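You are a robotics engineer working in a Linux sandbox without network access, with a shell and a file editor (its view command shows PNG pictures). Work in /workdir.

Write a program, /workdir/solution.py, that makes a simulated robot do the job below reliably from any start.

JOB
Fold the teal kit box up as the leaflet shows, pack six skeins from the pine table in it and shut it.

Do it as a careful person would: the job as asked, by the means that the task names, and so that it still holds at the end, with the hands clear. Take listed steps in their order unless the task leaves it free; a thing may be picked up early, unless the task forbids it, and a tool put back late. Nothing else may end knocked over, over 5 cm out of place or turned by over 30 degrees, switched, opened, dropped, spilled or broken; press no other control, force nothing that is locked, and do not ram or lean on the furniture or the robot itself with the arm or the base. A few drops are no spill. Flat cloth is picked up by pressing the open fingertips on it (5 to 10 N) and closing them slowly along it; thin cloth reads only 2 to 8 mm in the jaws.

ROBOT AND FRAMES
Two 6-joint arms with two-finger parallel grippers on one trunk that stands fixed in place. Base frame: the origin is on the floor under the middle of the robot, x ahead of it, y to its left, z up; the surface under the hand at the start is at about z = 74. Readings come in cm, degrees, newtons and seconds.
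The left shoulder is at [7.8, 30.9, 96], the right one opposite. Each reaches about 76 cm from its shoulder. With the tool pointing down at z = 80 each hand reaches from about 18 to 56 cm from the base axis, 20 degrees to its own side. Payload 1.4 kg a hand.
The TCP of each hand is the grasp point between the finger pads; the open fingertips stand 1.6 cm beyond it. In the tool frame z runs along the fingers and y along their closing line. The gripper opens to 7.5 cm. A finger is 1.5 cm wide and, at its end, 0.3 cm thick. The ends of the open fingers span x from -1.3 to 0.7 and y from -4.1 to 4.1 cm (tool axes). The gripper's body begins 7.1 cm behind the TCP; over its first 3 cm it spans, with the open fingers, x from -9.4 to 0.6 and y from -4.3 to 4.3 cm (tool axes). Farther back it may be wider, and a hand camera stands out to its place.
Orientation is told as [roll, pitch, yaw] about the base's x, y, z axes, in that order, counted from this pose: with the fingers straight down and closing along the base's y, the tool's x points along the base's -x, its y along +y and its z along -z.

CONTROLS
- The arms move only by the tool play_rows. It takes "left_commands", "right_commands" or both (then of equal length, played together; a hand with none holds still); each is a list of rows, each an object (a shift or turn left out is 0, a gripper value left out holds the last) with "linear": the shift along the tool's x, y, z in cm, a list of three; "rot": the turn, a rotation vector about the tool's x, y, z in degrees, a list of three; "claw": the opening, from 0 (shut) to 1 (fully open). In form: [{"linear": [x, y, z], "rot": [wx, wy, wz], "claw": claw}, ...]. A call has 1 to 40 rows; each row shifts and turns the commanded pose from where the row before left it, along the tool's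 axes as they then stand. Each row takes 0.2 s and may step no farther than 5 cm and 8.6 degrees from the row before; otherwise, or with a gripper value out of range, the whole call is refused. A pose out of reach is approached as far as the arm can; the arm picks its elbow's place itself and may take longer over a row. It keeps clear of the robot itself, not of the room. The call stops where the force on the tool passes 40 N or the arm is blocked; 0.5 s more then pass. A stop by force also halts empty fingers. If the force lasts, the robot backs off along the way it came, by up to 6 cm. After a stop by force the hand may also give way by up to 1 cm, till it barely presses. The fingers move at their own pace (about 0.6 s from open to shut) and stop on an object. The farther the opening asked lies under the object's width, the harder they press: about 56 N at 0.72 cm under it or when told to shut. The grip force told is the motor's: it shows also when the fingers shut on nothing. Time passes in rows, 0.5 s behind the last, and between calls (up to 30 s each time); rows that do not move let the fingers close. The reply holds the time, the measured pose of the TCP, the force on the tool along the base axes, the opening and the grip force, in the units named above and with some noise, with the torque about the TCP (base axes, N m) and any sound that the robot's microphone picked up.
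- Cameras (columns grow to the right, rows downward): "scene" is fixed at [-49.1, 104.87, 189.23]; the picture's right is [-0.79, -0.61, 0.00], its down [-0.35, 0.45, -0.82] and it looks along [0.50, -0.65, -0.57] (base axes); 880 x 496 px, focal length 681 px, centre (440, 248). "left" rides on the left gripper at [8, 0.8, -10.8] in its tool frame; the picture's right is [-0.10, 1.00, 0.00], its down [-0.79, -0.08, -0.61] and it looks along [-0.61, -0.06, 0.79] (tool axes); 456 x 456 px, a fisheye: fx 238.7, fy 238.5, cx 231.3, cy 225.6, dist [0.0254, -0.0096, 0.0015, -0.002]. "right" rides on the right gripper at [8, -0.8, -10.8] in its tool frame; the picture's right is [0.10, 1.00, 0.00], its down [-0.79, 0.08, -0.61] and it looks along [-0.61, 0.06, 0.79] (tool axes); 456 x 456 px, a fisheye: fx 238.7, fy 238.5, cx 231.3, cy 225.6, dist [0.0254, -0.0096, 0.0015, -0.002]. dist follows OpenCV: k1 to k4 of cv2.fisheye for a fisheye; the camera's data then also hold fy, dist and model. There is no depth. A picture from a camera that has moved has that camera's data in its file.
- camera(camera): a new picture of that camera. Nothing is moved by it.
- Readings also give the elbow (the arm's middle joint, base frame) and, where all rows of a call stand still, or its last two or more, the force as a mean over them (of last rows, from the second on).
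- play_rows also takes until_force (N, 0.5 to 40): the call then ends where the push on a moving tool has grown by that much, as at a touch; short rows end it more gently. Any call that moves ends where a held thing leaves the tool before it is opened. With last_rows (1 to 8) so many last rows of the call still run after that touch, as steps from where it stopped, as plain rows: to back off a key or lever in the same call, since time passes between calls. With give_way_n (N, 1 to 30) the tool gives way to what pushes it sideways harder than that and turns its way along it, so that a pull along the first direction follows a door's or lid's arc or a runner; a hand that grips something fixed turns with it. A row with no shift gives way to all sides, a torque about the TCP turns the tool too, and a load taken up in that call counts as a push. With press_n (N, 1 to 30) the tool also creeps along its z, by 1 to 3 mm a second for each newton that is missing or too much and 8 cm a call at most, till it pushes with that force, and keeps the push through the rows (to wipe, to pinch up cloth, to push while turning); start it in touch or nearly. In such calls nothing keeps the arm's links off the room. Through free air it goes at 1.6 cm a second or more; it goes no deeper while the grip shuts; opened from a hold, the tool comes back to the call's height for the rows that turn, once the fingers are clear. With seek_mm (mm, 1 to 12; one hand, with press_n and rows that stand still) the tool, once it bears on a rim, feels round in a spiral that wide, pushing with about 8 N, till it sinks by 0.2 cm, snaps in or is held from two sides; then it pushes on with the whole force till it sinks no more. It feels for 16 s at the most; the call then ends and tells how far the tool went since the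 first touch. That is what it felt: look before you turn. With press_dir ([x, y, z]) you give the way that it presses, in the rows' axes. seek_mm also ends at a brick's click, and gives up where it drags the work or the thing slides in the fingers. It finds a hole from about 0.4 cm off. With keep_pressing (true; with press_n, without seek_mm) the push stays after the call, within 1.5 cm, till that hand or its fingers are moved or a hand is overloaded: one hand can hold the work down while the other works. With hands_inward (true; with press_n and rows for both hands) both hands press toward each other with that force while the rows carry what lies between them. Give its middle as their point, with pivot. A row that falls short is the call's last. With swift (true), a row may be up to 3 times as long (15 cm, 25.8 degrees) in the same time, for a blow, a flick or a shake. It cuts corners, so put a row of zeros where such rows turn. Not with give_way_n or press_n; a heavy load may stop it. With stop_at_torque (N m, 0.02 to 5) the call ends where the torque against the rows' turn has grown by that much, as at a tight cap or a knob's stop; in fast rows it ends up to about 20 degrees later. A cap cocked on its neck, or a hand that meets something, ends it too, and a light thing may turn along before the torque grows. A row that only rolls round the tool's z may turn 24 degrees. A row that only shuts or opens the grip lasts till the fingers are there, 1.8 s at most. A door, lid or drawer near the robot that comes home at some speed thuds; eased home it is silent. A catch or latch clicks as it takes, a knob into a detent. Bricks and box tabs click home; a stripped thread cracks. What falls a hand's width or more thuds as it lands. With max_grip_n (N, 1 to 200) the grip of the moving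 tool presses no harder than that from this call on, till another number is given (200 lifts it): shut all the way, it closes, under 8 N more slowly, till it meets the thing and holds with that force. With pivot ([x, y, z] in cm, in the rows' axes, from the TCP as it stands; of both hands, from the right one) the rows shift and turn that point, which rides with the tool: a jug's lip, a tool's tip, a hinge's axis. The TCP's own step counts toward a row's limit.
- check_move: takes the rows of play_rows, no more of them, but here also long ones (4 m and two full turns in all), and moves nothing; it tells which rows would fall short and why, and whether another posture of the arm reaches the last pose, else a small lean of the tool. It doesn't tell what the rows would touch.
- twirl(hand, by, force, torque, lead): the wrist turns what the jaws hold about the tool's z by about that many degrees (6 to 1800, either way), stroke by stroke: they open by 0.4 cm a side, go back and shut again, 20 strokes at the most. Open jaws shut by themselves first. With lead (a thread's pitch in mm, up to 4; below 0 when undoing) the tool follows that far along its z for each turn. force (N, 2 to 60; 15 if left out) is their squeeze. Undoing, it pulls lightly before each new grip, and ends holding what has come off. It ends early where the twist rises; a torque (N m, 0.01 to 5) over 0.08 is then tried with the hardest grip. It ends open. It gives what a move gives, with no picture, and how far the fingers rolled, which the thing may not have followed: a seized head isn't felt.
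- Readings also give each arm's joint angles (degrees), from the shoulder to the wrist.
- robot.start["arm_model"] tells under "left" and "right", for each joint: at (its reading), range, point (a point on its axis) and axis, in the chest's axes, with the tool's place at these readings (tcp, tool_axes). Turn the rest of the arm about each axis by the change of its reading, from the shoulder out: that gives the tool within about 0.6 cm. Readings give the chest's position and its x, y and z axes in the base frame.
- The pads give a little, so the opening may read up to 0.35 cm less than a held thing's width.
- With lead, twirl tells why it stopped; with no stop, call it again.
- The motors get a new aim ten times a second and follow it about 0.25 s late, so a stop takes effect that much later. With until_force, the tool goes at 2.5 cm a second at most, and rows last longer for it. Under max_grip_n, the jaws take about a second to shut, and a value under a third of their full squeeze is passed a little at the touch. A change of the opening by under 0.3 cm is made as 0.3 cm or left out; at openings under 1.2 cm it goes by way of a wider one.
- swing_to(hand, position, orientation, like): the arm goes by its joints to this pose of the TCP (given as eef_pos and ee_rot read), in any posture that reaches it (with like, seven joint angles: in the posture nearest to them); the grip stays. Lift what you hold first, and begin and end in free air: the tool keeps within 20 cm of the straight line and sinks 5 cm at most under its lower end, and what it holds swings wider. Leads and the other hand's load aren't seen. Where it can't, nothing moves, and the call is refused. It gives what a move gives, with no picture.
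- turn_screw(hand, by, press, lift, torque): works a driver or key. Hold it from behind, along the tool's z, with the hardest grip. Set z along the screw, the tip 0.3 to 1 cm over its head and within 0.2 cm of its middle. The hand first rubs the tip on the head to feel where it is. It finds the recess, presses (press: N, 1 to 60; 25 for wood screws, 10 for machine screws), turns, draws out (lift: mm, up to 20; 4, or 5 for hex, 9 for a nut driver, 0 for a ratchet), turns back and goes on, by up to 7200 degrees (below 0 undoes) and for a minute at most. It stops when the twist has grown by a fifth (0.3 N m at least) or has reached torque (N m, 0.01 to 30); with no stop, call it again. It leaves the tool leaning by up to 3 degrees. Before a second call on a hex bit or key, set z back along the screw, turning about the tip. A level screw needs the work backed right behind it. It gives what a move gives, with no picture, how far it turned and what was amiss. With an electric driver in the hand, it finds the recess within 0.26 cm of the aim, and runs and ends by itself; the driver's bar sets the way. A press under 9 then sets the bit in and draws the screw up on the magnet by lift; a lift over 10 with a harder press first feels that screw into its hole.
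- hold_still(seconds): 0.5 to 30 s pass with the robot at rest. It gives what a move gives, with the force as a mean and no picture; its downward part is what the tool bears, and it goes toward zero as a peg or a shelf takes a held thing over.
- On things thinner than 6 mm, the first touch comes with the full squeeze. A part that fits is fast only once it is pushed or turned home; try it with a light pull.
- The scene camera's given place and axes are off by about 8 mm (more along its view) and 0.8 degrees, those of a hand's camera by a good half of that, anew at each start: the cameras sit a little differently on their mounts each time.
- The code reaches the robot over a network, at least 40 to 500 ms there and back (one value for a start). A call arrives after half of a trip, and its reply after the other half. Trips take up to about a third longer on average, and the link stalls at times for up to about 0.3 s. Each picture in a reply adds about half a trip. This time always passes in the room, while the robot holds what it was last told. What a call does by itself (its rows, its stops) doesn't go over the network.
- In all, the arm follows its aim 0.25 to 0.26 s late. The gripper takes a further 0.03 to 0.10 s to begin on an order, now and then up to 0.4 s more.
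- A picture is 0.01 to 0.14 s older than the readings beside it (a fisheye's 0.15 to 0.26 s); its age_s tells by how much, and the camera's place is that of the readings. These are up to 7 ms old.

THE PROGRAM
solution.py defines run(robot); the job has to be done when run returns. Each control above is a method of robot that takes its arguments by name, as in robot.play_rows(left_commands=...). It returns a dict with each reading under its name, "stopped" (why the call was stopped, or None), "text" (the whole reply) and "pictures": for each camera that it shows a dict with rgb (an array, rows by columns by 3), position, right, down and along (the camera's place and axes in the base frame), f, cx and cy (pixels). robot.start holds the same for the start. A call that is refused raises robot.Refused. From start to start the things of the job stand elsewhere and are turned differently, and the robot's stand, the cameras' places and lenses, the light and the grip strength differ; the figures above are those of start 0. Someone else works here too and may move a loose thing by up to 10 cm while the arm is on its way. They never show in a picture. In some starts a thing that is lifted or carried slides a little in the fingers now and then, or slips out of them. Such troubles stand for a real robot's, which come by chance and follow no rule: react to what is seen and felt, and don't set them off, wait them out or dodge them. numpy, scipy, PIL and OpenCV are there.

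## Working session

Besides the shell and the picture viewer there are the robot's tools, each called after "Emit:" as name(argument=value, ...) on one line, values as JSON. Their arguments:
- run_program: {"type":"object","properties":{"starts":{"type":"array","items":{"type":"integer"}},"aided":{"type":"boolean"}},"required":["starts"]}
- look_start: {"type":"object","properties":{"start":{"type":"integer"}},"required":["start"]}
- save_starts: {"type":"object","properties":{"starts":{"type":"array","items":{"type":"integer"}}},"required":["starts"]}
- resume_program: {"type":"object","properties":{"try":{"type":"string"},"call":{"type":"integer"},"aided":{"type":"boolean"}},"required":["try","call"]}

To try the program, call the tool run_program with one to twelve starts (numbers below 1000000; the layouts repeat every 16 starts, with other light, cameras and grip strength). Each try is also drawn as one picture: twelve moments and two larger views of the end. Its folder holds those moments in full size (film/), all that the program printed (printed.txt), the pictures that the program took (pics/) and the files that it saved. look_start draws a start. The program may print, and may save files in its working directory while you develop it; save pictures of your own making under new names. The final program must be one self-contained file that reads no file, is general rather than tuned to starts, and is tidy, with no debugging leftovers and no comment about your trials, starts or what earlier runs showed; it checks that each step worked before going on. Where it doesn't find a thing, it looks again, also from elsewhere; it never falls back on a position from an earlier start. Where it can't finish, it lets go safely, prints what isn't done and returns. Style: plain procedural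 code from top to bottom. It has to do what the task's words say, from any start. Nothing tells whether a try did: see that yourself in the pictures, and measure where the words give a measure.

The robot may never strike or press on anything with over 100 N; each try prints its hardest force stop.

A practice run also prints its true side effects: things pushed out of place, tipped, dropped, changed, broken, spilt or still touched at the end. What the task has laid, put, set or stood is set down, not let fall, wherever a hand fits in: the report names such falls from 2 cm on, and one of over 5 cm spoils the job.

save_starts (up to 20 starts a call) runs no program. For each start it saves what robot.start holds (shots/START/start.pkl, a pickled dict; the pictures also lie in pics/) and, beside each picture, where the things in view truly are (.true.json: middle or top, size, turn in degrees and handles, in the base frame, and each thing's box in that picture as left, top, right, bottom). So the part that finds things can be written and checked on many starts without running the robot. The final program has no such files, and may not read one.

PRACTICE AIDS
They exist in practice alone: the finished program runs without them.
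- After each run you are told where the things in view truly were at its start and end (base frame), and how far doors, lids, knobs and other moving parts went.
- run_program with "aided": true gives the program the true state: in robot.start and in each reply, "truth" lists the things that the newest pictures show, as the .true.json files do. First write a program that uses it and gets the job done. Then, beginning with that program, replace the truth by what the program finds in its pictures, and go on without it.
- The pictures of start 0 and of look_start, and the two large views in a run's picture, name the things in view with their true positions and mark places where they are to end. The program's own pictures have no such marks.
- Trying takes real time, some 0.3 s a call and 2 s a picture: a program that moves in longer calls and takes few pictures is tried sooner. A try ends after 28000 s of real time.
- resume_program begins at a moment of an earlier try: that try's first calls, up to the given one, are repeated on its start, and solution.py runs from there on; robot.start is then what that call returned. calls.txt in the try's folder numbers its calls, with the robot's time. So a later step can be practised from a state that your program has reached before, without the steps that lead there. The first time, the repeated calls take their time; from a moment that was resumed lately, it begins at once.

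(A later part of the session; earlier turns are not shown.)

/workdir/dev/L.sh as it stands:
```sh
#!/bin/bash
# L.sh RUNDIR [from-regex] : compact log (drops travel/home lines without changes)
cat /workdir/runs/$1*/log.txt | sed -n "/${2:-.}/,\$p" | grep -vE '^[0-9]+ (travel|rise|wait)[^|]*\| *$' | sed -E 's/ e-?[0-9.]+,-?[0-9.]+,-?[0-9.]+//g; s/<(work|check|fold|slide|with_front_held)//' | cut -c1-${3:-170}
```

```bash
cd /workdir
for k in 1 2 3 4 5 6; do echo == $k; grep -E 'MARK|GAVE|BACKOFF|CAL|LIMIT|TEXT|False' runs/072_start$k/log.txt | cut -c1-170; done
```

```text
== 1
   CAL [7, 7] [] 0.25 37.2,-3.4,8.9 0.0,0.3,-0.4,-0.6,1.3,2.3,-0.5,0.0,-0.2 -0.2,0.5,0.5,-1.0,-0.4,-0.4,-0.0,-0.2,0.1
   CAL [7, 7] ['0.16', '0.00'] 0.25 37.3,-3.4,9.0 0.0,0.3,-0.4,-0.6,1.3,2.3,-0.5,0.0,-0.2 -0.2,0.5,0.7,-1.1,-0.4,-0.5,-0.0,-0.2,0.3
MARK get_ready call 101 time 141.2 | 
MARK fold_sides call 176 time 264.5 | sR=90 beR=-44 feR=-44 sL=95 feL=-43 beL=-43
MARK fold_front_ears call 216 time 348.0 | sR=91 beR=-44 feR=89 sL=90 feL=89 beL=-43
MARK start_front call 232 time 376.8 | sR=89 beR=-44 feR=88 sL=90 feL=88 beL=-43 front=21
MARK lock_front call 296 time 474.9 | sR=90 beR=-44 feR=90 sL=90 feL=90 beL=-43 front=90 inner=99 rim=79
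   TEXT ['heard: click, click']
MARK fold_back_ears call 353 time 596.3 | sR=90 beR=90 feR=90 sL=90 feL=90 beL=90 front=90 inner=100 rim=79
MARK start_back call 369 time 630.2 | sR=90 beR=88 feR=90 sL=90 feL=90 beL=90 back=24 front=90 inner=100 rim=79 wR=1
MARK fold_left_wing call 436 time 764.3 | sR=90 beR=89 feR=90 sL=90 feL=90 beL=89 back=42 front=90 inner=100 rim=79 wR=1 wL=94
MARK fold_right_wing call 503 time 894.9 | sR=90 beR=89 feR=90 sL=90 feL=90 beL=90 back=45 front=90 inner=100 rim=79 wR=94 wL=94
MARK fold_flap call 527 time 943.4 | sR=90 beR=89 feR=90 sL=90 feL=90 beL=90 back=43 front=90 inner=100 rim=79 wR=94 wL=94 lid=1 flap=55
   LIMIT L 41,57,35,86,89,40 0.0,3.0
   LIMIT L 41,57,34,86,89,40 0.0,3.1
MARK pack call 741 time 1234.5 | sR=89 beR=89 feR=90 sL=90 feL=90 beL=90 back=43 front=90 inner=100 rim=79 wR=94 wL=94 flap=55
MARK shut call 778 time 1310.7 | sR=89 beR=89 feR=90 sL=90 feL=90 beL=90 back=87 front=90 inner=99 rim=80 wR=93 wL=92 lid=90 flap=88
== 2
   CAL [7, 7] [] 0.37 32.5,-4.8,-7.6 -0.2,0.4,0.6,-4.1,0.3,-0.3,-1.3,-0.0,0.4 -0.1,0.2,0.2,-1.7,0.4,3.4,-0.6,-0.3,0.0
   CAL [7, 7] ['0.21', '0.11'] 0.36 32.5,-4.8,-7.6 -0.2,0.4,0.5,-4.0,0.3,-0.3,-1.3,-0.0,0.3 -0.1,0.2,0.2,-1.8,0.4,3.4,-0.7,-0.3,0.1
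MARK get_ready call 114 time 157.7 | 
   LOOK#25 R inspect:769<folded False 32.5,-4.8,-7.6 true 32.5,-4.9,74.2,-7.0,0.0 sR=0.0(11.1) feR=0.0(0.0) beR=0.0(0.0) fit 161/0.96/0.00/0.14
   LOOK#26 R inspect:769<folded False 32.5,-4.8,-7.6 true 32.5,-4.9,74.2,-7.0,0.0 sR=0.0(11.1) feR=0.0(0.0) beR=0.0(0.0) fit 163/0.94/0.00/0.13
   LOOK#27 R inspect:769<folded False 32.5,-4.8,-7.6 true 32.5,-4.9,74.2,-7.0,0.0 sR=0.0(11.1) feR=0.0(0.0?) beR=0.0(0.0) fit 166/0.91/0.00/0.13
   LOOK#28 R inspect:769<folded False 32.5,-4.8,-7.6 true 32.5,-4.9,74.2,-7.0,0.0 sR=0.0(11.1) feR=0.0(0.0) beR=0.0(0.0?) fit 131/0.97/0.00/0.14
MARK fold_sides call 252 time 404.1 | sR=88 feR=-42 beR=-42 sL=95 beL=-43 feL=-43
   LOOK#43 L confirm_place:987<hold_floor False 39.9,-4.1,0.3 true 40.0,-4.1,74.2,1.0,0.0 fit 97/0.49/0.00/0.12
MARK fold_front_ears call 292 time 489.4 | sR=90 feR=89 beR=-42 sL=90 beL=-43 feL=89
MARK start_front call 308 time 518.0 | sR=89 feR=88 beR=-42 sL=90 beL=-43 feL=88 back=-1 front=21
   TEXT ['stopped in row 2 (left hand): the held thing left the tool; the commanded pose is now the measured one']
   TEXT ['heard: click, click']
MARK lock_front call 362 time 603.4 | sR=90 feR=90 beR=-42 sL=90 beL=-43 feL=90 front=90 inner=99 rim=80
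MARK fold_back_ears call 418 time 722.7 | sR=90 feR=90 beR=89 sL=91 beL=89 feL=90 front=90 inner=100 rim=80
MARK start_back call 434 time 756.3 | sR=90 feR=90 beR=88 sL=91 beL=88 feL=90 back=24 front=90 inner=100 rim=80 wR=1
MARK fold_left_wing call 501 time 893.4 | sR=90 feR=90 beR=89 sL=91 beL=89 feL=90 back=42 front=90 inner=100 rim=79 wR=1 wL=92
MARK fold_right_wing call 568 time 1027.8 | sR=90 feR=90 beR=89 sL=91 beL=89 feL=90 back=45 front=90 inner=101 rim=79 wR=95 wL=92
MARK fold_flap call 592 time 1076.6 | sR=90 feR=90 beR=89 sL=91 beL=89 feL=90 back=44 front=90 inner=101 rim=79 wR=95 wL=92 lid=1 flap=54
   LIMIT L 40,56,37,86,89,42 0.0,4.4
   LIMIT L 40,55,38,86,89,41 0.0,3.9
   LIMIT R 41,57,33,86,89,38 0.0,4.4
   LIMIT L 40,55,37,86,89,42 0.0,4.2
   LIMIT L 40,55,38,86,89,41 0.0,4.0
   LIMIT R 42,57,33,86,89,38 0.0,4.3
   LIMIT R 42,57,33,86,89,38 0.0,4.3
MARK pack call 805 time 1370.2 | sR=89 feR=90 beR=89 sL=91 beL=89 feL=90 back=43 front=90 inner=101 rim=78 wR=95 wL=92 flap=54
MARK shut call 842 time 1448.6 | sR=89 feR=90 beR=89 sL=91 beL=90 feL=90 back=87 front=90 inner=99 rim=80 wR=94 wL=90 lid=93 flap=86
== 3
   CAL [7, 7] [] 2.89 40.1,-1.7,-17.6 -1.4,1.0,-1.4,-3.1,1.4,-3.2,-2.0,-1.2,0.0 -1.9,0.1,1.6,-4.1,-2.9,-4.2,-0.8,0.3,-0.8
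   CAL [7, 7] [] 0.49 39.6,-1.8,-19.0 -0.2,0.8,-0.7,-3.6,1.3,-3.2,-1.9,-0.4,0.3 -0.6,-0.1,0.7,-3.2,-2.2,-1.7,-0.9,-0.5,0.1
   CAL [7, 7] ['0.14', '0.13'] 0.49 39.6,-1.8,-19.0 -0.2,0.8,-0.7,-3.6,1.3,-3.2,-1.9,-0.4,0.3 -0.6,-0.1,0.7,-3.2,-2.2,-1.7,-0.9,-0.5,0.1
   BACKOFF Mishap('no skein in the jaws')
   LIMIT L 16,68,32,33,88,3 0.0,3.5
MARK get_ready call 164 time 224.0 | 
   LOOK#40 R inspect:769<folded False 39.6,-1.8,-19.0 true 39.6,-1.9,74.2,-20.0,0.0 sR=0.0(94.7) feR=0.0(-42.5) beR=0.0(-42.6) fit 189/0.84/0.03/0.14
MARK fold_sides call 240 time 352.4 | sR=90 beR=-43 feR=-42 sL=95 feL=-44 beL=-44
MARK fold_front_ears call 280 time 435.7 | sR=92 beR=-43 feR=89 sL=89 feL=89 beL=-44
MARK start_front call 296 time 464.4 | sR=89 beR=-43 feR=88 sL=89 feL=88 beL=-44 front=21
   LOOK#53 R confirm_place:987<hold_floor False 40.2,-0.3,-0.3 true 40.3,-0.3,74.2,-1.0,0.0 fit 62/0.35/0.04/0.13
   TEXT ['heard: click, click']
MARK lock_front call 349 time 547.0 | sR=89 beR=-43 feR=89 sL=90 feL=90 beL=-44 front=90 inner=99 rim=80
MARK fold_back_ears call 405 time 665.5 | sR=91 beR=89 feR=90 sL=90 feL=90 beL=89 front=90 inner=100 rim=80
MARK start_back call 421 time 698.5 | sR=91 beR=88 feR=90 sL=90 feL=90 beL=88 back=23 front=90 inner=100 rim=80 wR=1
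MARK fold_left_wing call 488 time 833.4 | sR=91 beR=89 feR=90 sL=90 feL=90 beL=89 back=43 front=90 inner=100 rim=80 wR=1 wL=94
MARK fold_right_wing call 542 time 944.7 | sR=91 beR=89 feR=90 sL=90 feL=90 beL=89 back=45 front=90 inner=100 rim=80 wR=95 wL=94
   LOOK#76 L confirm_place:987<take_front False 32.0,0.3,1.6 true 32.0,0.1,74.1,0.0,0.0 fit 81/0.50/0.00/0.12
MARK fold_flap call 579 time 1014.6 | sR=91 beR=89 feR=90 sL=90 feL=90 beL=89 back=44 front=90 inner=100 rim=79 wR=95 wL=94 lid=1 flap=54
   LIMIT L 40,56,36,86,88,43 0.0,5.3
   LIMIT L 40,56,37,86,88,42 0.0,4.8
   LIMIT R 41,56,35,86,92,45 0.0,4.6
   LIMIT R 42,57,35,86,92,45 0.0,4.7
   LIMIT L 40,55,38,86,89,41 0.0,4.3
   LIMIT R 42,57,35,86,92,46 0.0,4.8
   LIMIT L 40,55,37,86,89,42 0.0,4.3
MARK pack call 793 time 1305.3 | sR=91 beR=89 feR=90 sL=90 feL=90 beL=89 back=43 front=90 inner=100 rim=79 wR=95 wL=94 flap=54
MARK shut call 830 time 1381.9 | sR=91 beR=90 feR=90 sL=90 feL=90 beL=90 back=87 front=90 inner=99 rim=80 wR=94 wL=93 lid=92 flap=88
== 4
   CAL [7, 7] [] 0.42 41.3,-5.2,-28.0 -0.3,1.1,-0.2,4.8,-1.2,2.5,2.1,0.5,0.0 0.2,0.1,0.7,-0.6,1.6,1.9,-0.1,0.1,0.1
   CAL [7, 7] ['-0.09', '0.08'] 0.42 41.3,-5.2,-28.0 -0.4,0.9,-0.0,4.8,-1.3,2.4,2.1,0.5,0.2 0.1,0.1,0.8,-0.7,1.6,1.9,-0.1,0.1,0.2
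MARK get_ready call 121 time 202.0 | 
   LOOK#25 L confirm_place:987<hold_floor False 41.3,-5.2,-28.0 true 41.4,-5.2,74.2,-28.0,0.0 fit 55/0.32/0.00/0.24
   LOOK#27 R inspect:769<folded False 41.3,-5.2,-28.0 true 41.4,-5.2,74.2,-28.0,0.0 sR=0.0(8.8) feR=0.0(0.0) beR=0.0(0.1) fit 161/0.90/0.00/0.14
   LOOK#36 L inspect:769<folded False 40.2,-4.0,-0.7 true 40.2,-3.9,74.2,-1.0,0.0 sL=0.0(0.8) feL=0.0(0.2) beL=0.0(0.1) fit 164/0.97/0.00/0.14
   LOOK#37 L inspect:769<folded False 40.2,-4.0,-0.7 true 40.2,-3.9,74.2,-1.0,0.0 sL=0.0(0.8) feL=0.0(0.2) beL=0.0(0.1) fit 145/0.87/0.00/0.13
   LOOK#38 L inspect:769<folded False 40.2,-4.0,-0.7 true 40.2,-3.9,74.2,-1.0,0.0 sL=0.0(0.8) feL=0.0(0.2) beL=0.0(0.1) fit 171/0.89/0.00/0.13
   LOOK#39 L inspect:769<folded False 40.2,-4.0,-0.7 true 40.2,-3.9,74.2,-1.0,0.0 sL=0.0(0.8) feL=0.0(0.2) beL=0.0(0.0?) fit 113/0.88/0.00/0.14
   LOOK#41 R confirm_place:987<hold_floor False 40.2,-4.0,-0.6 true 40.2,-3.9,74.2,-1.0,0.0 fit 84/0.49/0.04/0.13
MARK fold_sides call 264 time 498.7 | sR=87 beR=-41 feR=-41 sL=93 beL=-37 feL=-37
MARK fold_front_ears call 304 time 594.0 | sR=90 beR=-41 feR=90 sL=91 beL=-37 feL=89
MARK start_front call 320 time 627.0 | sR=89 beR=-41 feR=89 sL=91 beL=-37 feL=89 front=21
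   TEXT ['heard: click, click']
MARK lock_front call 362 time 705.4 | sR=90 beR=-41 feR=90 sL=91 beL=-37 feL=90 front=90 inner=99 rim=80
MARK fold_back_ears call 417 time 834.8 | sR=89 beR=89 feR=90 sL=90 beL=90 feL=90 front=90 inner=99 rim=80
MARK start_back call 433 time 871.8 | sR=90 beR=88 feR=90 sL=90 beL=90 feL=90 back=24 front=90 inner=99 rim=80
MARK fold_left_wing call 500 time 1025.0 | sR=90 beR=90 feR=90 sL=90 beL=90 feL=90 back=43 front=90 inner=99 rim=80 wL=95
MARK fold_right_wing call 554 time 1150.8 | sR=90 beR=90 feR=90 sL=90 beL=90 feL=90 back=44 front=90 inner=99 rim=80 wL=95 wR=92
MARK fold_flap call 578 time 1205.0 | sR=90 beR=90 feR=90 sL=90 beL=90 feL=90 back=44 front=90 inner=99 rim=80 wL=95 lid=1 wR=92 flap=54
MARK pack call 815 time 1589.5 | sR=90 beR=90 feR=90 sL=89 beL=90 feL=90 back=44 front=90 inner=100 rim=80 wL=95 wR=92 flap=54
MARK shut call 852 time 1677.0 | sR=89 beR=90 feR=90 sL=89 beL=90 feL=90 back=87 front=90 inner=99 rim=80 wL=95 lid=94 wR=92 flap=86
== 5
   CAL [7, 7] [] 0.58 47.0,-2.4,1.5 -0.3,0.7,0.6,1.3,-1.8,1.8,1.0,0.7,-0.1 0.1,0.4,0.2,2.1,2.0,1.1,0.8,0.2,0.2
   CAL [7, 7] ['-0.22', '0.23'] 0.60 47.0,-2.4,1.5 -0.3,0.5,0.8,1.3,-1.8,1.7,1.1,0.7,0.2 0.1,0.4,0.2,2.1,2.0,1.1,0.8,0.2,0.1
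MARK get_ready call 121 time 172.8 | 
   LOOK#24 R inspect:769<folded False 47.0,-2.4,1.5 true 47.1,-2.4,74.2,2.0,0.0 sR=0.0(5.2) feR=0.0(0.0) beR=0.0(0.0?) fit 179/0.92/0.00/0.13
   LOOK#25 R inspect:769<folded False 47.0,-2.4,1.5 true 47.1,-2.4,74.2,2.0,0.0 sR=0.0(5.2) feR=0.0(0.0) beR=0.0(0.0?) fit 137/0.92/0.00/0.13
   LOOK#26 R inspect:769<folded False 47.0,-2.4,1.5 true 47.1,-2.4,74.2,2.0,0.0 sR=0.0(5.2) feR=0.0(0.0) beR=0.0(0.0) fit 189/0.95/0.00/0.14
   LOOK#27 R inspect:769<folded False 47.0,-2.4,1.5 true 47.1,-2.4,74.2,2.0,0.0 sR=0.0(4.9?) feR=0.0(0.0) beR=0.0(0.0?) fit 129/1.00/0.00/0.14
   TEXT ['stopped in row 4 (right hand): the force on the tool passed its limit at 40 N (the readings are from after the stop); the commanded pose is now the measured one
   BACKOFF Mishap('stopped in row 4 (right hand): the force on the tool passed its limit at 40 N (the readings are from after the stop); the commanded pose is now the mea
   LOOK#35 L inspect:769<folded False 40.0,-4.1,-0.4 true 40.0,-4.0,74.2,0.0,0.0 sL=0.0(0.0) feL=0.0(0.4) beL=0.0(0.2) fit 167/0.87/0.00/0.14
   LOOK#36 L inspect:769<folded False 40.0,-4.1,-0.4 true 40.0,-4.0,74.2,0.0,0.0 sL=0.0(0.0) feL=0.0(0.4) beL=0.0(0.2) fit 164/0.84/0.00/0.13
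   LOOK#37 L inspect:769<folded False 40.0,-4.1,-0.4 true 40.0,-4.0,74.2,0.0,0.0 sL=0.0(0.0) feL=0.0(0.4) beL=0.0(0.2) fit 172/0.84/0.00/0.14
   LOOK#38 L inspect:769<folded False 40.0,-4.1,-0.4 true 40.0,-4.0,74.2,0.0,0.0 sL=0.0(0.0) feL=0.0(0.4) beL=0.0(0.0?) fit 130/0.85/0.00/0.14
   LOOK#42 L inspect:769<folded False 39.9,-4.0,-0.5 true 40.0,-3.9,74.2,0.0,0.0 sL=0.7(4.1) feL=1.3(0.4) beL=2.5(0.2) fit 166/0.87/0.00/0.14
   LOOK#43 L inspect:769<folded False 39.9,-4.0,-0.5 true 40.0,-3.9,74.2,0.0,0.0 sL=0.7(4.1) feL=1.3(0.4) beL=2.5(0.2) fit 164/0.85/0.00/0.13
   LOOK#44 L inspect:769<folded False 39.9,-4.0,-0.5 true 40.0,-3.9,74.2,0.0,0.0 sL=0.7(4.1) feL=1.3(0.4) beL=2.5(0.2) fit 176/0.87/0.00/0.13
   LOOK#45 L inspect:769<folded False 39.9,-4.0,-0.5 true 40.0,-3.9,74.2,0.0,0.0 sL=0.7(4.1) feL=1.3(0.4) beL=2.5(0.0?) fit 132/0.83/0.00/0.14
MARK fold_sides call 305 time 510.8 | sR=88 feR=-42 beR=-42 sL=95 beL=-42 feL=-42
MARK fold_front_ears call 347 time 600.0 | sR=90 feR=89 beR=-42 sL=90 beL=-42 feL=89
MARK start_front call 363 time 630.2 | sR=90 feR=88 beR=-42 sL=90 beL=-42 feL=89 front=20
   TEXT ['heard: click, click']
MARK lock_front call 407 time 701.3 | sR=90 feR=89 beR=-42 sL=90 beL=-42 feL=90 front=90 inner=99 rim=80
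MARK fold_back_ears call 465 time 826.3 | sR=90 feR=89 beR=89 sL=91 beL=89 feL=90 front=90 inner=100 rim=80
MARK start_back call 481 time 860.1 | sR=90 feR=89 beR=88 sL=91 beL=89 feL=90 back=24 front=90 inner=100 rim=80
MARK fold_left_wing call 548 time 999.4 | sR=90 feR=89 beR=89 sL=91 beL=89 feL=90 back=42 front=90 inner=100 rim=80 wL=96
MARK fold_right_wing call 602 time 1113.9 | sR=90 feR=89 beR=89 sL=91 beL=89 feL=90 back=45 front=90 inner=100 rim=80 wL=96 wR=94
MARK fold_flap call 626 time 1164.9 | sR=90 feR=89 beR=89 sL=91 beL=89 feL=90 back=43 front=90 inner=100 rim=79 wL=96 lid=1 wR=94 flap=54
   BACKOFF Mishap('no skein in the jaws')
MARK pack call 872 time 1520.2 | sR=89 feR=89 beR=89 sL=90 beL=89 feL=90 back=43 front=90 inner=100 rim=79 wL=96 wR=94 flap=54
   LOOK#128 R confirm_place:987<take_front False 29.5,0.4,-2.8 true 29.7,0.4,74.1,-2.0,0.0 fit 82/0.47/0.03/0.13
   TEXT ['stopped in row 3 (right hand): the force on the tool passed its limit at 56 N (the readings are from after the stop); the commanded pose is now the measured one
   BACKOFF Mishap('stopped in row 3 (right hand): the force on the tool passed its limit at 56 N (the readings are from after the stop); the commanded pose is now the mea
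   TEXT ['heard: thud']
   LOOK#131 R inspect:769<check False 34.5,0.0,0.0 true 36.9,-34.2,74.1,-20.0,0.0 fit 0/0.00/9.00/1.50
   LOOK#132 R inspect:769<check False 34.5,0.0,0.0 true 36.9,-34.2,74.1,-20.0,0.0 fit 0/0.00/31.00/1.50
   LOOK#133 R inspect:769<check False 34.5,0.0,0.0 true 36.9,-34.2,74.1,-20.0,0.0 fit 0/0.00/29.00/1.50
   LOOK#134 R inspect:769<check False 34.5,0.0,0.0 true 36.9,-34.2,74.1,-20.0,0.0 fit 0/0.00/49.00/1.50
   LOOK#135 R inspect:769<check False 34.5,0.0,0.0 true 36.9,-34.2,74.1,-20.0,0.0 fit 0/0.00/23.00/1.50
   LOOK#136 R inspect:769<check False 34.5,0.0,0.0 true 36.9,-34.2,74.1,-20.0,0.0 fit 0/0.00/77.00/1.50
   LOOK#137 R inspect:769<check False 34.5,0.0,0.0 true 36.9,-34.2,74.1,-20.0,0.0 fit 0/0.00/46.00/1.50
   LOOK#138 R inspect:769<check False 34.5,0.0,0.0 true 36.9,-34.2,74.1,-20.0,0.0 fit 0/0.00/45.00/1.50
GAVE UP GiveUp('the box could not be made out')
MARK failed_shut call 949 time 1672.2 | sR=90 feR=90 beR=89 sL=90 beL=90 feL=90 back=88 front=90 inner=96 rim=83 wL=88 lid=95 wR=93 flap=85
== 6
   CAL [7, 7] [] 0.30 32.5,-3.6,-6.2 0.1,0.4,0.3,-1.9,0.5,3.0,-0.6,0.5,0.2 0.2,0.5,-0.2,2.2,1.8,1.3,0.8,0.0,-0.2
   CAL [7, 7] ['0.34', '0.16'] 0.29 32.4,-3.6,-6.2 0.2,0.3,0.1,-1.6,0.5,3.0,-0.6,0.4,-0.0 0.2,0.5,-0.2,2.2,1.8,1.3,0.8,0.0,-0.2
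MARK get_ready call 121 time 171.9 | 
MARK fold_sides call 224 time 351.8 | sR=90 beR=-42 feR=-42 sL=95 beL=-43 feL=-43
MARK fold_front_ears call 264 time 439.1 | sR=90 beR=-42 feR=89 sL=89 beL=-43 feL=88
MARK start_front call 280 time 468.4 | sR=89 beR=-42 feR=88 sL=89 beL=-43 feL=88 back=-1 front=22 rim=1
   TEXT ['heard: click, click']
MARK lock_front call 333 time 554.8 | sR=90 beR=-42 feR=90 sL=90 beL=-43 feL=90 front=90 rim=80 inner=99
MARK fold_back_ears call 390 time 681.5 | sR=91 beR=89 feR=90 sL=90 beL=89 feL=90 front=90 rim=79 inner=100
MARK start_back call 408 time 716.8 | sR=91 beR=88 feR=90 sL=90 beL=89 feL=90 back=24 front=90 rim=79 inner=100
MARK fold_left_wing call 475 time 856.2 | sR=91 beR=90 feR=90 sL=90 beL=89 feL=90 back=42 front=90 rim=78 inner=101 wL=95
MARK fold_right_wing call 531 time 970.3 | sR=91 beR=90 feR=90 sL=90 beL=89 feL=90 back=45 front=90 rim=78 inner=101 wL=95 wR=94
MARK fold_flap call 555 time 1021.2 | sR=91 beR=90 feR=90 sL=90 beL=89 feL=90 back=43 front=90 rim=78 inner=101 wL=95 lid=1 wR=94 flap=55
   LIMIT L 41,57,35,86,89,39 0.0,3.6
   LIMIT L 40,56,36,86,89,38 0.0,3.1
   TEXT ['stopped in row 2 (left hand): the force on the tool passed its limit at 40 N (the readings are from after the stop); the commanded pose is now the measured one'
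   BACKOFF Mishap('stopped in row 2 (left hand): the force on the tool passed its limit at 40 N (the readings are from after the stop); the commanded pose is now the meas
   LIMIT L 41,56,35,86,89,38 0.0,3.3
   LIMIT L 41,56,36,86,89,38 0.0,3.0
   LIMIT L 41,56,36,86,89,38 0.0,3.1
MARK pack call 814 time 1388.5 | sR=91 beR=90 feR=90 sL=90 beL=89 feL=90 back=42 front=90 rim=78 inner=101 wL=95 wR=94 flap=55
MARK shut call 851 time 1470.3 | sR=91 beR=90 feR=90 sL=90 beL=90 feL=90 back=87 front=90 rim=79 inner=100 wL=94 lid=95 wR=93 flap=85
```

View /workdir/runs/072_start5/film.png

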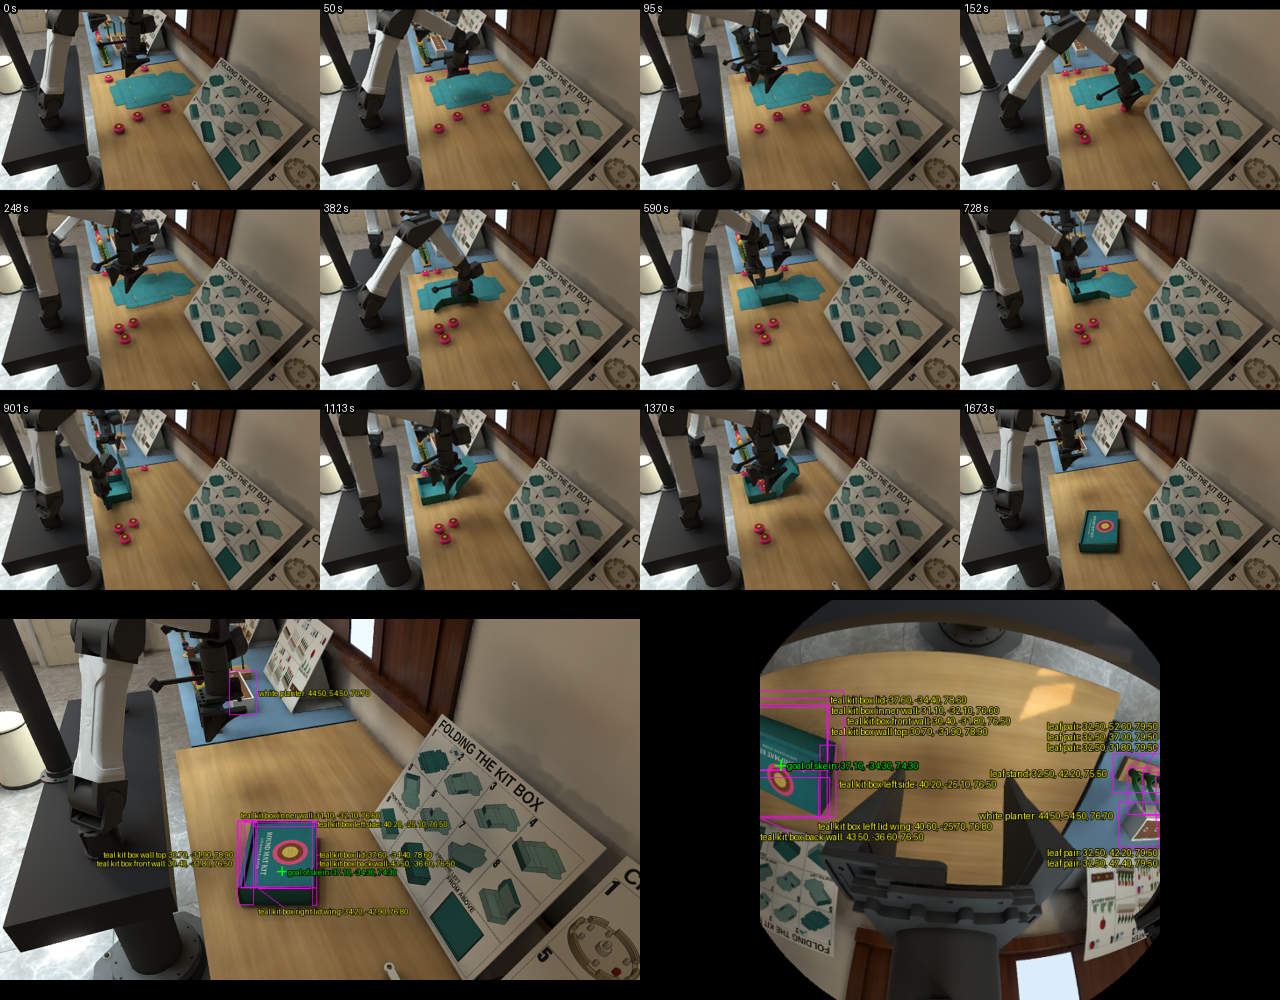

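```bash
cd /workdir && ls -l --time-style=full-iso runs/072_start*/log.txt runs/072_start*/film.png | awk '{print $7,$9}'; dev/L.sh 072_start5 'MARK pack' 200 | head -90
```

```text
00:00:00.000000000 runs/072_start1/film.png
04:51:04.925373087 runs/072_start1/log.txt
00:00:00.000000000 runs/072_start2/film.png
04:53:17.118430673 runs/072_start2/log.txt
00:00:00.000000000 runs/072_start3/film.png
04:51:24.832695725 runs/072_start3/log.txt
00:00:00.000000000 runs/072_start4/film.png
04:57:03.498437672 runs/072_start4/log.txt
00:00:00.000000000 runs/072_start5/film.png
04:57:20.544759706 runs/072_start5/log.txt
00:00:00.000000000 runs/072_start6/film.png
04:53:38.423022798 runs/072_start6/log.txt
MARK pack call 872 time 1520.2 | sR=89 feR=89 beR=89 sL=90 beL=89 feL=90 back=43 front=90 inner=100 rim=79 wL=96 wR=94 flap=54
   LOOK#126 R confirm_place:987<take_front True 34.6,-0.1,-0.3 true 34.6,0.0,74.1,0.0,0.0 fit 77/0.63/0.02/0.12
875 take_front:1280<hold_front R -6.71,7.21,3.00 F-0,0,1 o4.0 | 
876 take_front:1281<hold_front R -6.74,7.24,2.93 F0,-0,-0 o1.2 | box 34.4,-0.1,74.1,0.0,0.0 
877 grip:595<take_front:1282 R -6.76,7.23,2.93 F0,-0,-1 o0.9 | box 34.4,0.0,74.1,0.0,0.0 inner=102
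878 hold_front:1289<close_lid R -6.86,7.21,2.85 F-0,1,-2 o0.9 | 
880 close_lid:1558 L 20.98,1.48,10.33 F-1,0,1 o7.3 | 
881 close_lid:1559 L 7.35,1.58,16.16 F-1,0,1 o7.3 | box 34.3,0.0,74.1,0.0,0.0 lid=5 back=86
882 close_lid:1564 L 2.88,1.66,15.91 F-2,-1,-1 o7.3 | box 34.3,0.0,74.2,0.0,1.0 feR=90 lid=19 back=91
883 close_lid:1565 L 1.77,1.59,16.00 F-0,-0,-0 o3.1 | box 34.3,0.0,74.1,0.0,0.0 flap=56 lid=24
884 close_lid:1566 L 2.39,1.66,13.96 F2,0,-3 o3.8 | flap=90 lid=26
885 close_lid:1568 R -6.46,6.92,5.70 F-0,1,2 o2.0 | inner=101
886 close_lid:1569 R 9.08,-0.49,3.12 F-0,0,0 o0.0 | flap=91
887 close_lid:1570 R 7.17,-0.83,2.91 F-1,-1,-0 o0.0 | beL=90
888 close_lid:1573 L -0.07,1.79,11.83 F3,0,-3 o4.1 R 6.97,-0.89,2.99 F-2,-0,0 o0.0 | box 34.2,0.1,74.1,0.0,0.0 flap=92 lid=46
889 close_lid:1573 L -1.29,2.39,8.82 F4,0,-2 o4.8 R 6.75,-1.02,3.06 F-4,0,0 o0.0 | box 34.0,0.4,74.1,-3.0,0.0 back=90 flap=95 lid=66
890 close_lid:1573 L -1.39,2.54,8.05 F5,-0,-2 o4.8 R 6.69,-1.06,3.16 F-5,0,0 o0.0 | box 33.9,0.5,74.1,-3.0,0.0 back=88 lid=74
891 close_lid:1573 L -1.47,3.06,6.82 F4,-0,-1 o5.1 R 6.59,-1.02,3.19 F-5,0,0 o0.0 | box 33.7,0.8,74.1,-6.0,0.0 back=86 flap=94 lid=83
892 close_lid:1573 L -1.20,2.91,6.67 F4,-1,-2 o5.1 R 6.58,-1.01,3.19 F-5,0,0 o0.0 | flap=112 lid=86 inner=100
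893 close_lid:1573 L -1.06,2.79,6.60 F3,-1,-4 o5.4 R 6.65,-0.99,3.37 F-2,-0,-0 o0.0 | rim=80
894 close_lid:1574 L -1.19,2.61,5.76 F0,-2,-9 o5.4 R 6.81,-1.05,3.32 F-0,-0,0 o0.0 | flap=109 lid=89
895 close_lid:1575 L -0.12,2.13,5.74 F-2,-2,-7 o7.4 R 7.16,-1.21,3.42 F0,0,0 o0.0 | box 32.9,0.7,74.5,-2.0,3.0 lid=90 flap=95
896 close_lid:1576 L -0.02,2.09,5.62 F-1,-3,-8 o7.4 | box 32.9,0.7,74.4,-1.0,2.0 lid=91
897 wait:603<close_lid:1577 L -0.03,2.05,5.61 F-1,-3,-8 o7.4 R 7.21,-1.21,3.43 F0,0,0 o0.0 | box 32.9,0.6,74.4,-1.0,2.0 flap=94
898 close_lid:1578 L -1.04,1.83,5.87 F-1,-1,1 o7.5 | box 31.5,0.4,74.7,-1.0,5.0 wL=94
899 close_lid:1579 R 9.39,12.14,7.94 F-0,-0,-0 o0.0 | box 31.3,0.3,74.8,-1.0,5.0 
902 rise:610<let_go:830 L -5.06,1.64,19.04 F-0,-0,1 o7.5 | box 29.7,0.4,74.1,-2.0,0.0 lid=83 flap=92 wR=93
   LOOK#127 L inspect:769 True 29.5,0.4,-2.8 true 29.7,0.4,74.1,-2.0,0.0 back=81.3(86.3) lid=88.0(82.9) fit 7/0.17/0.10/0.31
   LOOK#128 R confirm_place:987<take_front False 29.5,0.4,-2.8 true 29.7,0.4,74.1,-2.0,0.0 fit 82/0.47/0.03/0.13
912 take_front:1280 R -6.33,7.03,4.96 F4,-17,-23 o4.0 | box 29.9,0.6,74.1,-2.0,0.0 sR=90 flap=84 lid=95 back=87
   TEXT ['stopped in row 3 (right hand): the force on the tool passed its limit at 56 N (the readings are from after the stop); the commanded pose is now the measured one']
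   BACKOFF Mishap('stopped in row 3 (right hand): the force on the tool passed its limit at 56 N (the readings are from after the stop); the commanded pose is now the measured one')
914 rise:610<back_off:823 R -6.42,6.98,4.93 F-0,2,2 o5.2 | box 30.2,0.6,74.1,0.0,0.0 
916 travel:576<home:618 L 1.12,26.73,18.85 F-0,-0,2 o7.5 | box 30.3,0.6,74.1,0.0,0.0 
   LOOK#129 R inspect:769 True 30.1,0.8,-0.9 true 30.3,0.6,74.1,0.0,0.0 fit 123/0.66/0.03/0.13
   LOOK#130 R confirm_place:987<take_front True 30.3,1.0,-1.1 true 30.3,0.6,74.1,0.0,0.0 fit 81/0.54/0.05/0.12
927 take_front:1280 R -5.14,5.11,4.72 F0,-0,-4 o4.0 | box 31.7,2.7,74.1,0.0,0.0 
928 take_front:1281 R -4.69,4.91,4.77 F-1,2,-3 o1.3 | box 31.8,2.8,74.1,0.0,0.0 flap=87 lid=93 back=90
929 grip:595<take_front:1282 R -4.77,4.83,4.73 F-1,2,-2 o0.9 | box 31.9,2.9,74.2,0.0,0.0 rim=80 flap=84 lid=95 back=88
930 slide:1302 R -2.11,5.82,4.53 F3,1,-6 o0.9 | box 34.0,2.4,74.1,3.0,0.0 rim=83 inner=97 flap=83
931 release_front:1293 R -6.80,7.19,9.89 F0,1,0 o3.5 | box 35.3,-1.8,77.3,1.0,18.0 flap=84
932 travel:576<home:618 R -2.69,27.08,18.79 F0,-0,2 o7.5 | box 36.9,-34.2,74.1,-20.0,0.0 inner=96 flap=85 wL=88
   TEXT ['heard: thud']
   LOOK#131 R inspect:769 False 34.5,0.0,0.0 true 36.9,-34.2,74.1,-20.0,0.0 fit 0/0.00/9.00/1.50
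   LOOK#132 R inspect:769 False 34.5,0.0,0.0 true 36.9,-34.2,74.1,-20.0,0.0 fit 0/0.00/31.00/1.50
   LOOK#133 R inspect:769 False 34.5,0.0,0.0 true 36.9,-34.2,74.1,-20.0,0.0 fit 0/0.00/29.00/1.50
   LOOK#134 R inspect:769 False 34.5,0.0,0.0 true 36.9,-34.2,74.1,-20.0,0.0 fit 0/0.00/49.00/1.50
   LOOK#135 R inspect:769 False 34.5,0.0,0.0 true 36.9,-34.2,74.1,-20.0,0.0 fit 0/0.00/23.00/1.50
   LOOK#136 R inspect:769 False 34.5,0.0,0.0 true 36.9,-34.2,74.1,-20.0,0.0 fit 0/0.00/77.00/1.50
   LOOK#137 R inspect:769 False 34.5,0.0,0.0 true 36.9,-34.2,74.1,-20.0,0.0 fit 0/0.00/46.00/1.50
   LOOK#138 R inspect:769 False 34.5,0.0,0.0 true 36.9,-34.2,74.1,-20.0,0.0 fit 0/0.00/45.00/1.50
GAVE UP GiveUp('the box could not be made out')
MARK failed_shut call 949 time 1672.2 | sR=90 feR=90 beR=89 sL=90 beL=90 feL=90 back=88 front=90 inner=96 rim=83 wL=88 lid=95 wR=93 flap=85
```

```bash
cd /workdir && for k in 1 2 3 4 6; do echo == $k; dev/L.sh 072_start$k 'MARK pack' 170 | grep -E 'close_lid:15(6[5-9]|7)|LOOK|let_go' | grep -vE '^[0-9]+ close_lid:15(68|69|70)' | cut -d' ' -f2- | sed 's/close_lid://'; done
```

```text
== 1
  LOOK#101 R confirm_place:987<take_front True 34.4,-0.2,0.5 true 34.5,-0.2,74.1,1.0,0.0 fit 86/0.65/0.01/0.12
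1565 L 1.14,1.66,16.97 F0,-1,-4 o3.2 | box 34.2,0.0,74.1,2.0,0.0 flap=33 lid=28 back=87
1566 L 2.57,1.63,13.75 F1,0,-3 o3.8 | flap=69 lid=50 back=73
1573 L -0.06,1.73,11.77 F2,0,-3 o4.2 R 7.13,-0.95,2.96 F-2,-0,1 o0.0 | box 34.1,0.1,74.1,2.0,0.0 back=86 flap=79 lid=54
1573 L -1.23,2.61,8.73 F4,0,-2 o4.8 R 6.66,-1.03,3.19 F-3,0,1 o0.0 | box 33.7,0.6,74.1,-3.0,0.0 back=87 flap=89 lid=70
1573 L -1.52,3.04,7.85 F6,-2,-5 o4.8 R 6.43,-0.98,3.20 F-4,0,1 o0.0 | box 33.5,0.8,74.1,-5.0,0.0 lid=75
1573 L -1.47,3.01,7.05 F5,-0,-2 o5.2 R 6.46,-0.96,3.18 F-4,0,1 o0.0 | back=86 flap=92 lid=81
1573 L -1.19,2.93,6.63 F5,-1,-4 o5.1 R 6.45,-0.96,3.18 F-4,0,1 o0.0 | flap=107 lid=85 inner=100
1573 L -1.08,2.85,6.61 F4,-2,-6 o5.4 R 6.54,-0.92,3.12 F-2,-0,1 o0.0 | rim=80
1574 L -1.15,2.79,5.83 F0,-2,-10 o5.4 R 6.75,-1.05,3.30 F-0,0,1 o0.0 | box 33.6,0.8,74.1,-5.0,0.0 back=87 flap=103 lid=86
1575 L -0.73,2.38,5.31 F-3,-1,-4 o7.5 R 7.32,-1.26,3.59 F0,0,0 o0.0 | box 32.2,0.7,74.1,-2.0,0.0 lid=90 flap=89
1576 L -0.76,2.39,5.29 F-1,-2,-6 o7.5 | box 32.1,0.7,74.1,-2.0,0.0 lid=90 inner=99 wL=92
wait:603<1577 L -0.77,2.39,5.28 F-1,-2,-6 o7.5 R 7.33,-1.27,3.60 F0,0,0 o0.0 | box 32.1,0.6,74.1,-2.0,0.0 
1578 L -1.51,1.82,5.97 F-1,0,2 o7.5 | box 31.9,0.6,74.1,-2.0,0.0 flap=88
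1579 R 9.44,12.06,8.03 F0,0,0 o0.0 | 
  LOOK#102 L inspect:769 True 31.8,0.6,-1.8 true 31.9,0.6,74.1,-2.0,0.0 back=83.9(87.2) lid=93.7(90.7) fit 117/0.66/0.00/0.14
== 2
  LOOK#113 R confirm_place:987<take_front True 34.5,0.4,0.6 true 34.5,0.4,74.1,1.0,0.0 fit 77/0.53/0.02/0.12
1565 L 1.03,1.53,17.04 F0,-0,-3 o3.2 | box 34.1,0.4,74.1,2.0,0.0 flap=35 lid=25 back=89
1566 L 2.41,1.60,13.66 F1,0,-3 o3.9 | flap=87 lid=34 back=85
1573 L -0.07,1.64,11.79 F2,1,-3 o4.2 R 6.88,-1.06,3.14 F-2,0,0 o0.0 | back=90 lid=47 beR=90 beL=90
1573 L -1.35,1.99,8.86 F4,1,-1 o4.6 R 6.68,-1.13,3.20 F-4,-0,0 o0.0 | box 33.9,0.7,74.1,0.0,0.0 flap=93 lid=66
1573 L -1.59,2.57,7.81 F5,-0,-4 o4.9 R 6.43,-1.12,3.25 F-4,0,0 o0.0 | box 33.7,1.0,74.1,-3.0,0.0 back=89 lid=73
1573 L -1.59,2.55,7.17 F6,-0,-5 o4.9 R 6.57,-1.14,3.21 F-5,0,1 o0.0 | box 33.6,1.0,74.1,-3.0,0.0 back=86 flap=92 lid=80 beR=89
1573 L -1.26,2.52,6.58 F4,-0,-3 o4.9 R 6.56,-1.13,3.21 F-4,0,1 o0.0 | box 33.7,1.0,74.1,-3.0,0.0 flap=108 rim=79 lid=86 inner=100
1573 L -1.12,2.53,6.58 F3,-1,-5 o5.3 R 6.66,-1.18,3.41 F-3,1,1 o0.0 | 
1574 L -1.29,2.55,5.72 F-1,-1,-7 o5.3 R 6.91,-1.25,3.87 F0,-0,-0 o0.0 | box 33.5,1.0,74.2,-3.0,0.0 back=87 flap=104 lid=88
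1575 L -0.38,2.38,5.48 F-3,-1,-4 o7.5 R 7.28,-1.35,3.50 F-0,1,0 o0.0 | box 32.5,1.2,74.3,0.0,1.0 lid=89 flap=90 rim=80 inner=99
1576 L -0.63,2.39,5.04 F-1,-1,-5 o7.5 | box 32.2,1.2,74.1,0.0,0.0 lid=93 flap=86
1578 L -1.49,1.69,5.99 F-0,-0,1 o7.5 | box 31.6,1.0,74.1,1.0,0.0 
1579 R 9.32,12.09,7.86 F-0,0,0 o0.0 | wL=90
  LOOK#114 L inspect:769 True 31.5,1.1,0.4 true 31.6,1.0,74.1,1.0,0.0 back=82.9(87.4) lid=95.6(93.4) fit 124/0.70/0.00/0.15
== 3
  LOOK#119 R confirm_place:987<take_front True 34.3,0.5,-2.4 true 34.4,0.5,74.1,-3.0,0.0 fit 99/0.65/0.02/0.12
1565 L 1.83,1.58,16.01 F-0,-0,-0 o3.1 | box 34.3,0.7,74.1,-2.0,0.0 lid=25
1566 L 2.53,1.55,14.07 F1,0,-4 o3.7 | flap=87 lid=27
1573 L 0.13,1.74,11.81 F2,1,-3 o4.3 R 7.14,-0.95,3.23 F-2,-1,-0 o0.0 | box 34.2,0.7,74.1,-2.0,0.0 lid=47
1573 L -1.27,2.26,8.83 F3,1,-1 o4.7 R 6.80,-0.94,3.30 F-4,-0,0 o0.0 | box 33.9,1.1,74.1,-5.0,0.0 flap=91 lid=66
1573 L -1.49,2.66,7.93 F5,-0,-4 o5.0 R 6.54,-0.95,3.33 F-5,-0,1 o0.0 | box 33.7,1.3,74.1,-7.0,0.0 back=90 flap=92 lid=71
1573 L -1.37,2.64,7.44 F6,-1,-7 o5.0 R 6.68,-0.93,3.30 F-5,-0,0 o0.0 | back=87 flap=94 lid=78
1573 L -1.01,2.61,6.67 F4,-1,-3 o5.0 R 6.69,-0.92,3.30 F-5,-0,0 o0.0 | box 33.6,1.3,74.1,-7.0,0.0 flap=109 rim=80 lid=85 inner=99
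1573 L -0.91,2.55,6.63 F3,-1,-5 o5.3 R 6.82,-1.03,3.41 F-3,-0,1 o0.0 | 
1574 L -0.97,2.64,5.85 F-2,-1,-7 o5.3 R 6.98,-1.04,3.38 F-1,-0,0 o0.0 | flap=103 lid=87
1575 L -1.09,2.21,5.22 F-2,-0,-4 o7.5 R 7.24,-1.18,3.47 F0,0,0 o0.0 | box 31.8,1.3,74.1,-3.0,0.0 lid=92 flap=88
1576 L -0.99,2.26,5.21 F-0,-2,-8 o7.5 | rim=80
1578 L -1.46,1.42,6.01 F-0,0,1 o7.5 | box 31.4,1.1,74.1,-2.0,0.0 
1579 R 9.27,12.06,7.92 F-0,1,1 o0.0 | wL=93
  LOOK#120 L inspect:769 True 31.3,1.1,-1.3 true 31.4,1.1,74.1,-2.0,0.0 back=83.1(87.3) lid=95.3(92.2) fit 118/0.61/0.00/0.14
== 4
  LOOK#120 R confirm_place:987<take_front True 34.5,0.6,-1.3 true 34.6,0.5,74.1,-1.0,0.0 fit 81/0.64/0.02/0.12
1565 L 1.71,1.57,16.02 F-0,0,0 o3.1 | box 34.4,0.6,74.1,0.0,0.0 flap=55 lid=25
1566 L 2.62,1.68,13.83 F2,-0,-5 o3.8 | flap=97 lid=26
1573 L 0.13,1.84,11.92 F2,0,-3 o4.2 R 7.02,-1.00,3.01 F-2,-0,0 o0.0 | box 34.3,0.7,74.1,0.0,0.0 lid=45
1573 L -0.94,2.25,9.24 F4,0,-2 o4.7 R 6.70,-1.09,3.25 F-3,-0,0 o0.0 | box 34.1,0.9,74.1,-2.0,0.0 flap=106 lid=63
1573 L -1.18,2.53,8.33 F6,-1,-4 o4.8 R 6.52,-1.12,3.28 F-4,-0,1 o0.0 | box 33.9,1.0,74.1,-3.0,0.0 back=90 lid=70
1573 L -1.30,2.73,7.17 F5,-0,-3 o5.1 R 6.48,-1.11,3.30 F-4,-0,1 o0.0 | box 33.8,1.1,74.1,-4.0,0.0 back=89 lid=79
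1573 L -1.12,2.67,6.62 F4,-0,-2 o5.1 R 6.49,-1.10,3.31 F-4,-0,0 o0.0 | box 33.8,1.2,74.1,-4.0,0.0 back=88 flap=115 lid=84
1573 L -1.00,2.56,6.52 F3,-1,-5 o5.1 R 6.61,-1.10,3.21 F-2,0,1 o0.0 | flap=117 inner=99
1574 L -1.08,2.37,6.34 F2,-3,-11 o5.2 R 6.83,-1.19,3.26 F-0,0,0 o0.0 | back=87 flap=116 lid=85
1575 L -1.01,2.13,5.34 F-2,-0,-4 o7.5 R 7.07,-1.28,3.17 F0,1,0 o0.0 | box 32.3,1.1,74.1,-3.0,0.0 back=87 lid=92 flap=87
1576 L -0.89,2.09,5.22 F0,-2,-7 o7.5 | lid=94 flap=86
1578 L -1.44,1.78,5.90 F-1,0,2 o7.5 | box 31.9,1.1,74.1,-1.0,0.0 
1579 R 9.30,12.23,7.83 F0,-0,-0 o0.0 | wL=95
  LOOK#121 L inspect:769 True 32.3,0.9,-1.5 true 31.9,1.1,74.1,-1.0,0.0 back=88.4(87.4) lid=90.4(93.9) fit 4/0.17/0.00/0.77
== 6
  LOOK#116 R confirm_place:987<take_front True 34.5,0.6,-0.5 true 34.5,0.4,74.1,0.0,0.0 fit 75/0.61/0.01/0.12
1565 L 1.84,1.58,16.04 F-0,-1,-1 o3.1 | box 34.2,0.5,74.1,1.0,0.0 flap=56 lid=24
1566 L 2.61,1.66,13.80 F1,-0,-4 o3.8 | flap=95 lid=27
1573 L 0.11,1.73,11.77 F2,0,-3 o4.1 R 7.07,-0.98,3.15 F-2,0,0 o0.0 | flap=92 lid=47 beL=90
1573 L -1.28,2.43,8.68 F3,1,0 o4.8 R 6.71,-1.06,3.27 F-4,0,0 o0.0 | box 33.8,1.0,74.1,-3.0,0.0 flap=95 lid=66
1573 L -1.46,2.71,7.61 F4,0,-1 o4.8 R 6.61,-1.08,3.33 F-5,0,0 o0.0 | box 33.6,1.2,74.1,-4.0,0.0 back=89 flap=97 lid=74
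1573 L -1.48,2.87,6.75 F3,1,1 o5.1 R 6.57,-1.07,3.33 F-5,0,0 o0.0 | box 33.6,1.3,74.1,-5.0,0.0 lid=80
1573 L -1.12,2.83,6.47 F3,-0,-2 o5.1 R 6.64,-1.06,3.31 F-5,0,0 o0.0 | box 33.5,1.3,74.1,-5.0,0.0 back=87 flap=111 lid=86 inner=100
1573 L -1.01,2.75,6.48 F2,-1,-3 o5.4 R 6.70,-1.04,3.30 F-3,0,0 o0.0 | 
1574 L -1.19,2.70,5.56 F-1,-1,-8 o5.4 R 6.91,-1.10,3.34 F-1,0,0 o0.0 | box 33.4,1.3,74.1,-5.0,0.0 flap=108 lid=88
1575 L -1.41,2.34,4.96 F-2,-0,-3 o7.5 R 7.40,-1.27,3.34 F-1,1,0 o0.0 | box 31.6,1.5,74.1,0.0,0.0 lid=94 back=87 rim=79 flap=86
1576 L -1.22,2.39,4.84 F-0,-2,-6 o7.5 | box 31.5,1.5,74.1,0.0,0.0 lid=95 flap=85
1578 L -1.25,1.62,5.97 F-0,-0,0 o7.5 | box 31.4,1.4,74.1,0.0,0.0 
1579 R 9.36,12.20,7.93 F-0,-0,-0 o0.0 | wL=94
  LOOK#117 L inspect:769 True 31.3,1.7,-0.2 true 31.4,1.4,74.1,0.0,0.0 back=83.6(87.5) lid=95.5(95.1) fit 202/0.88/0.00/0.15
```

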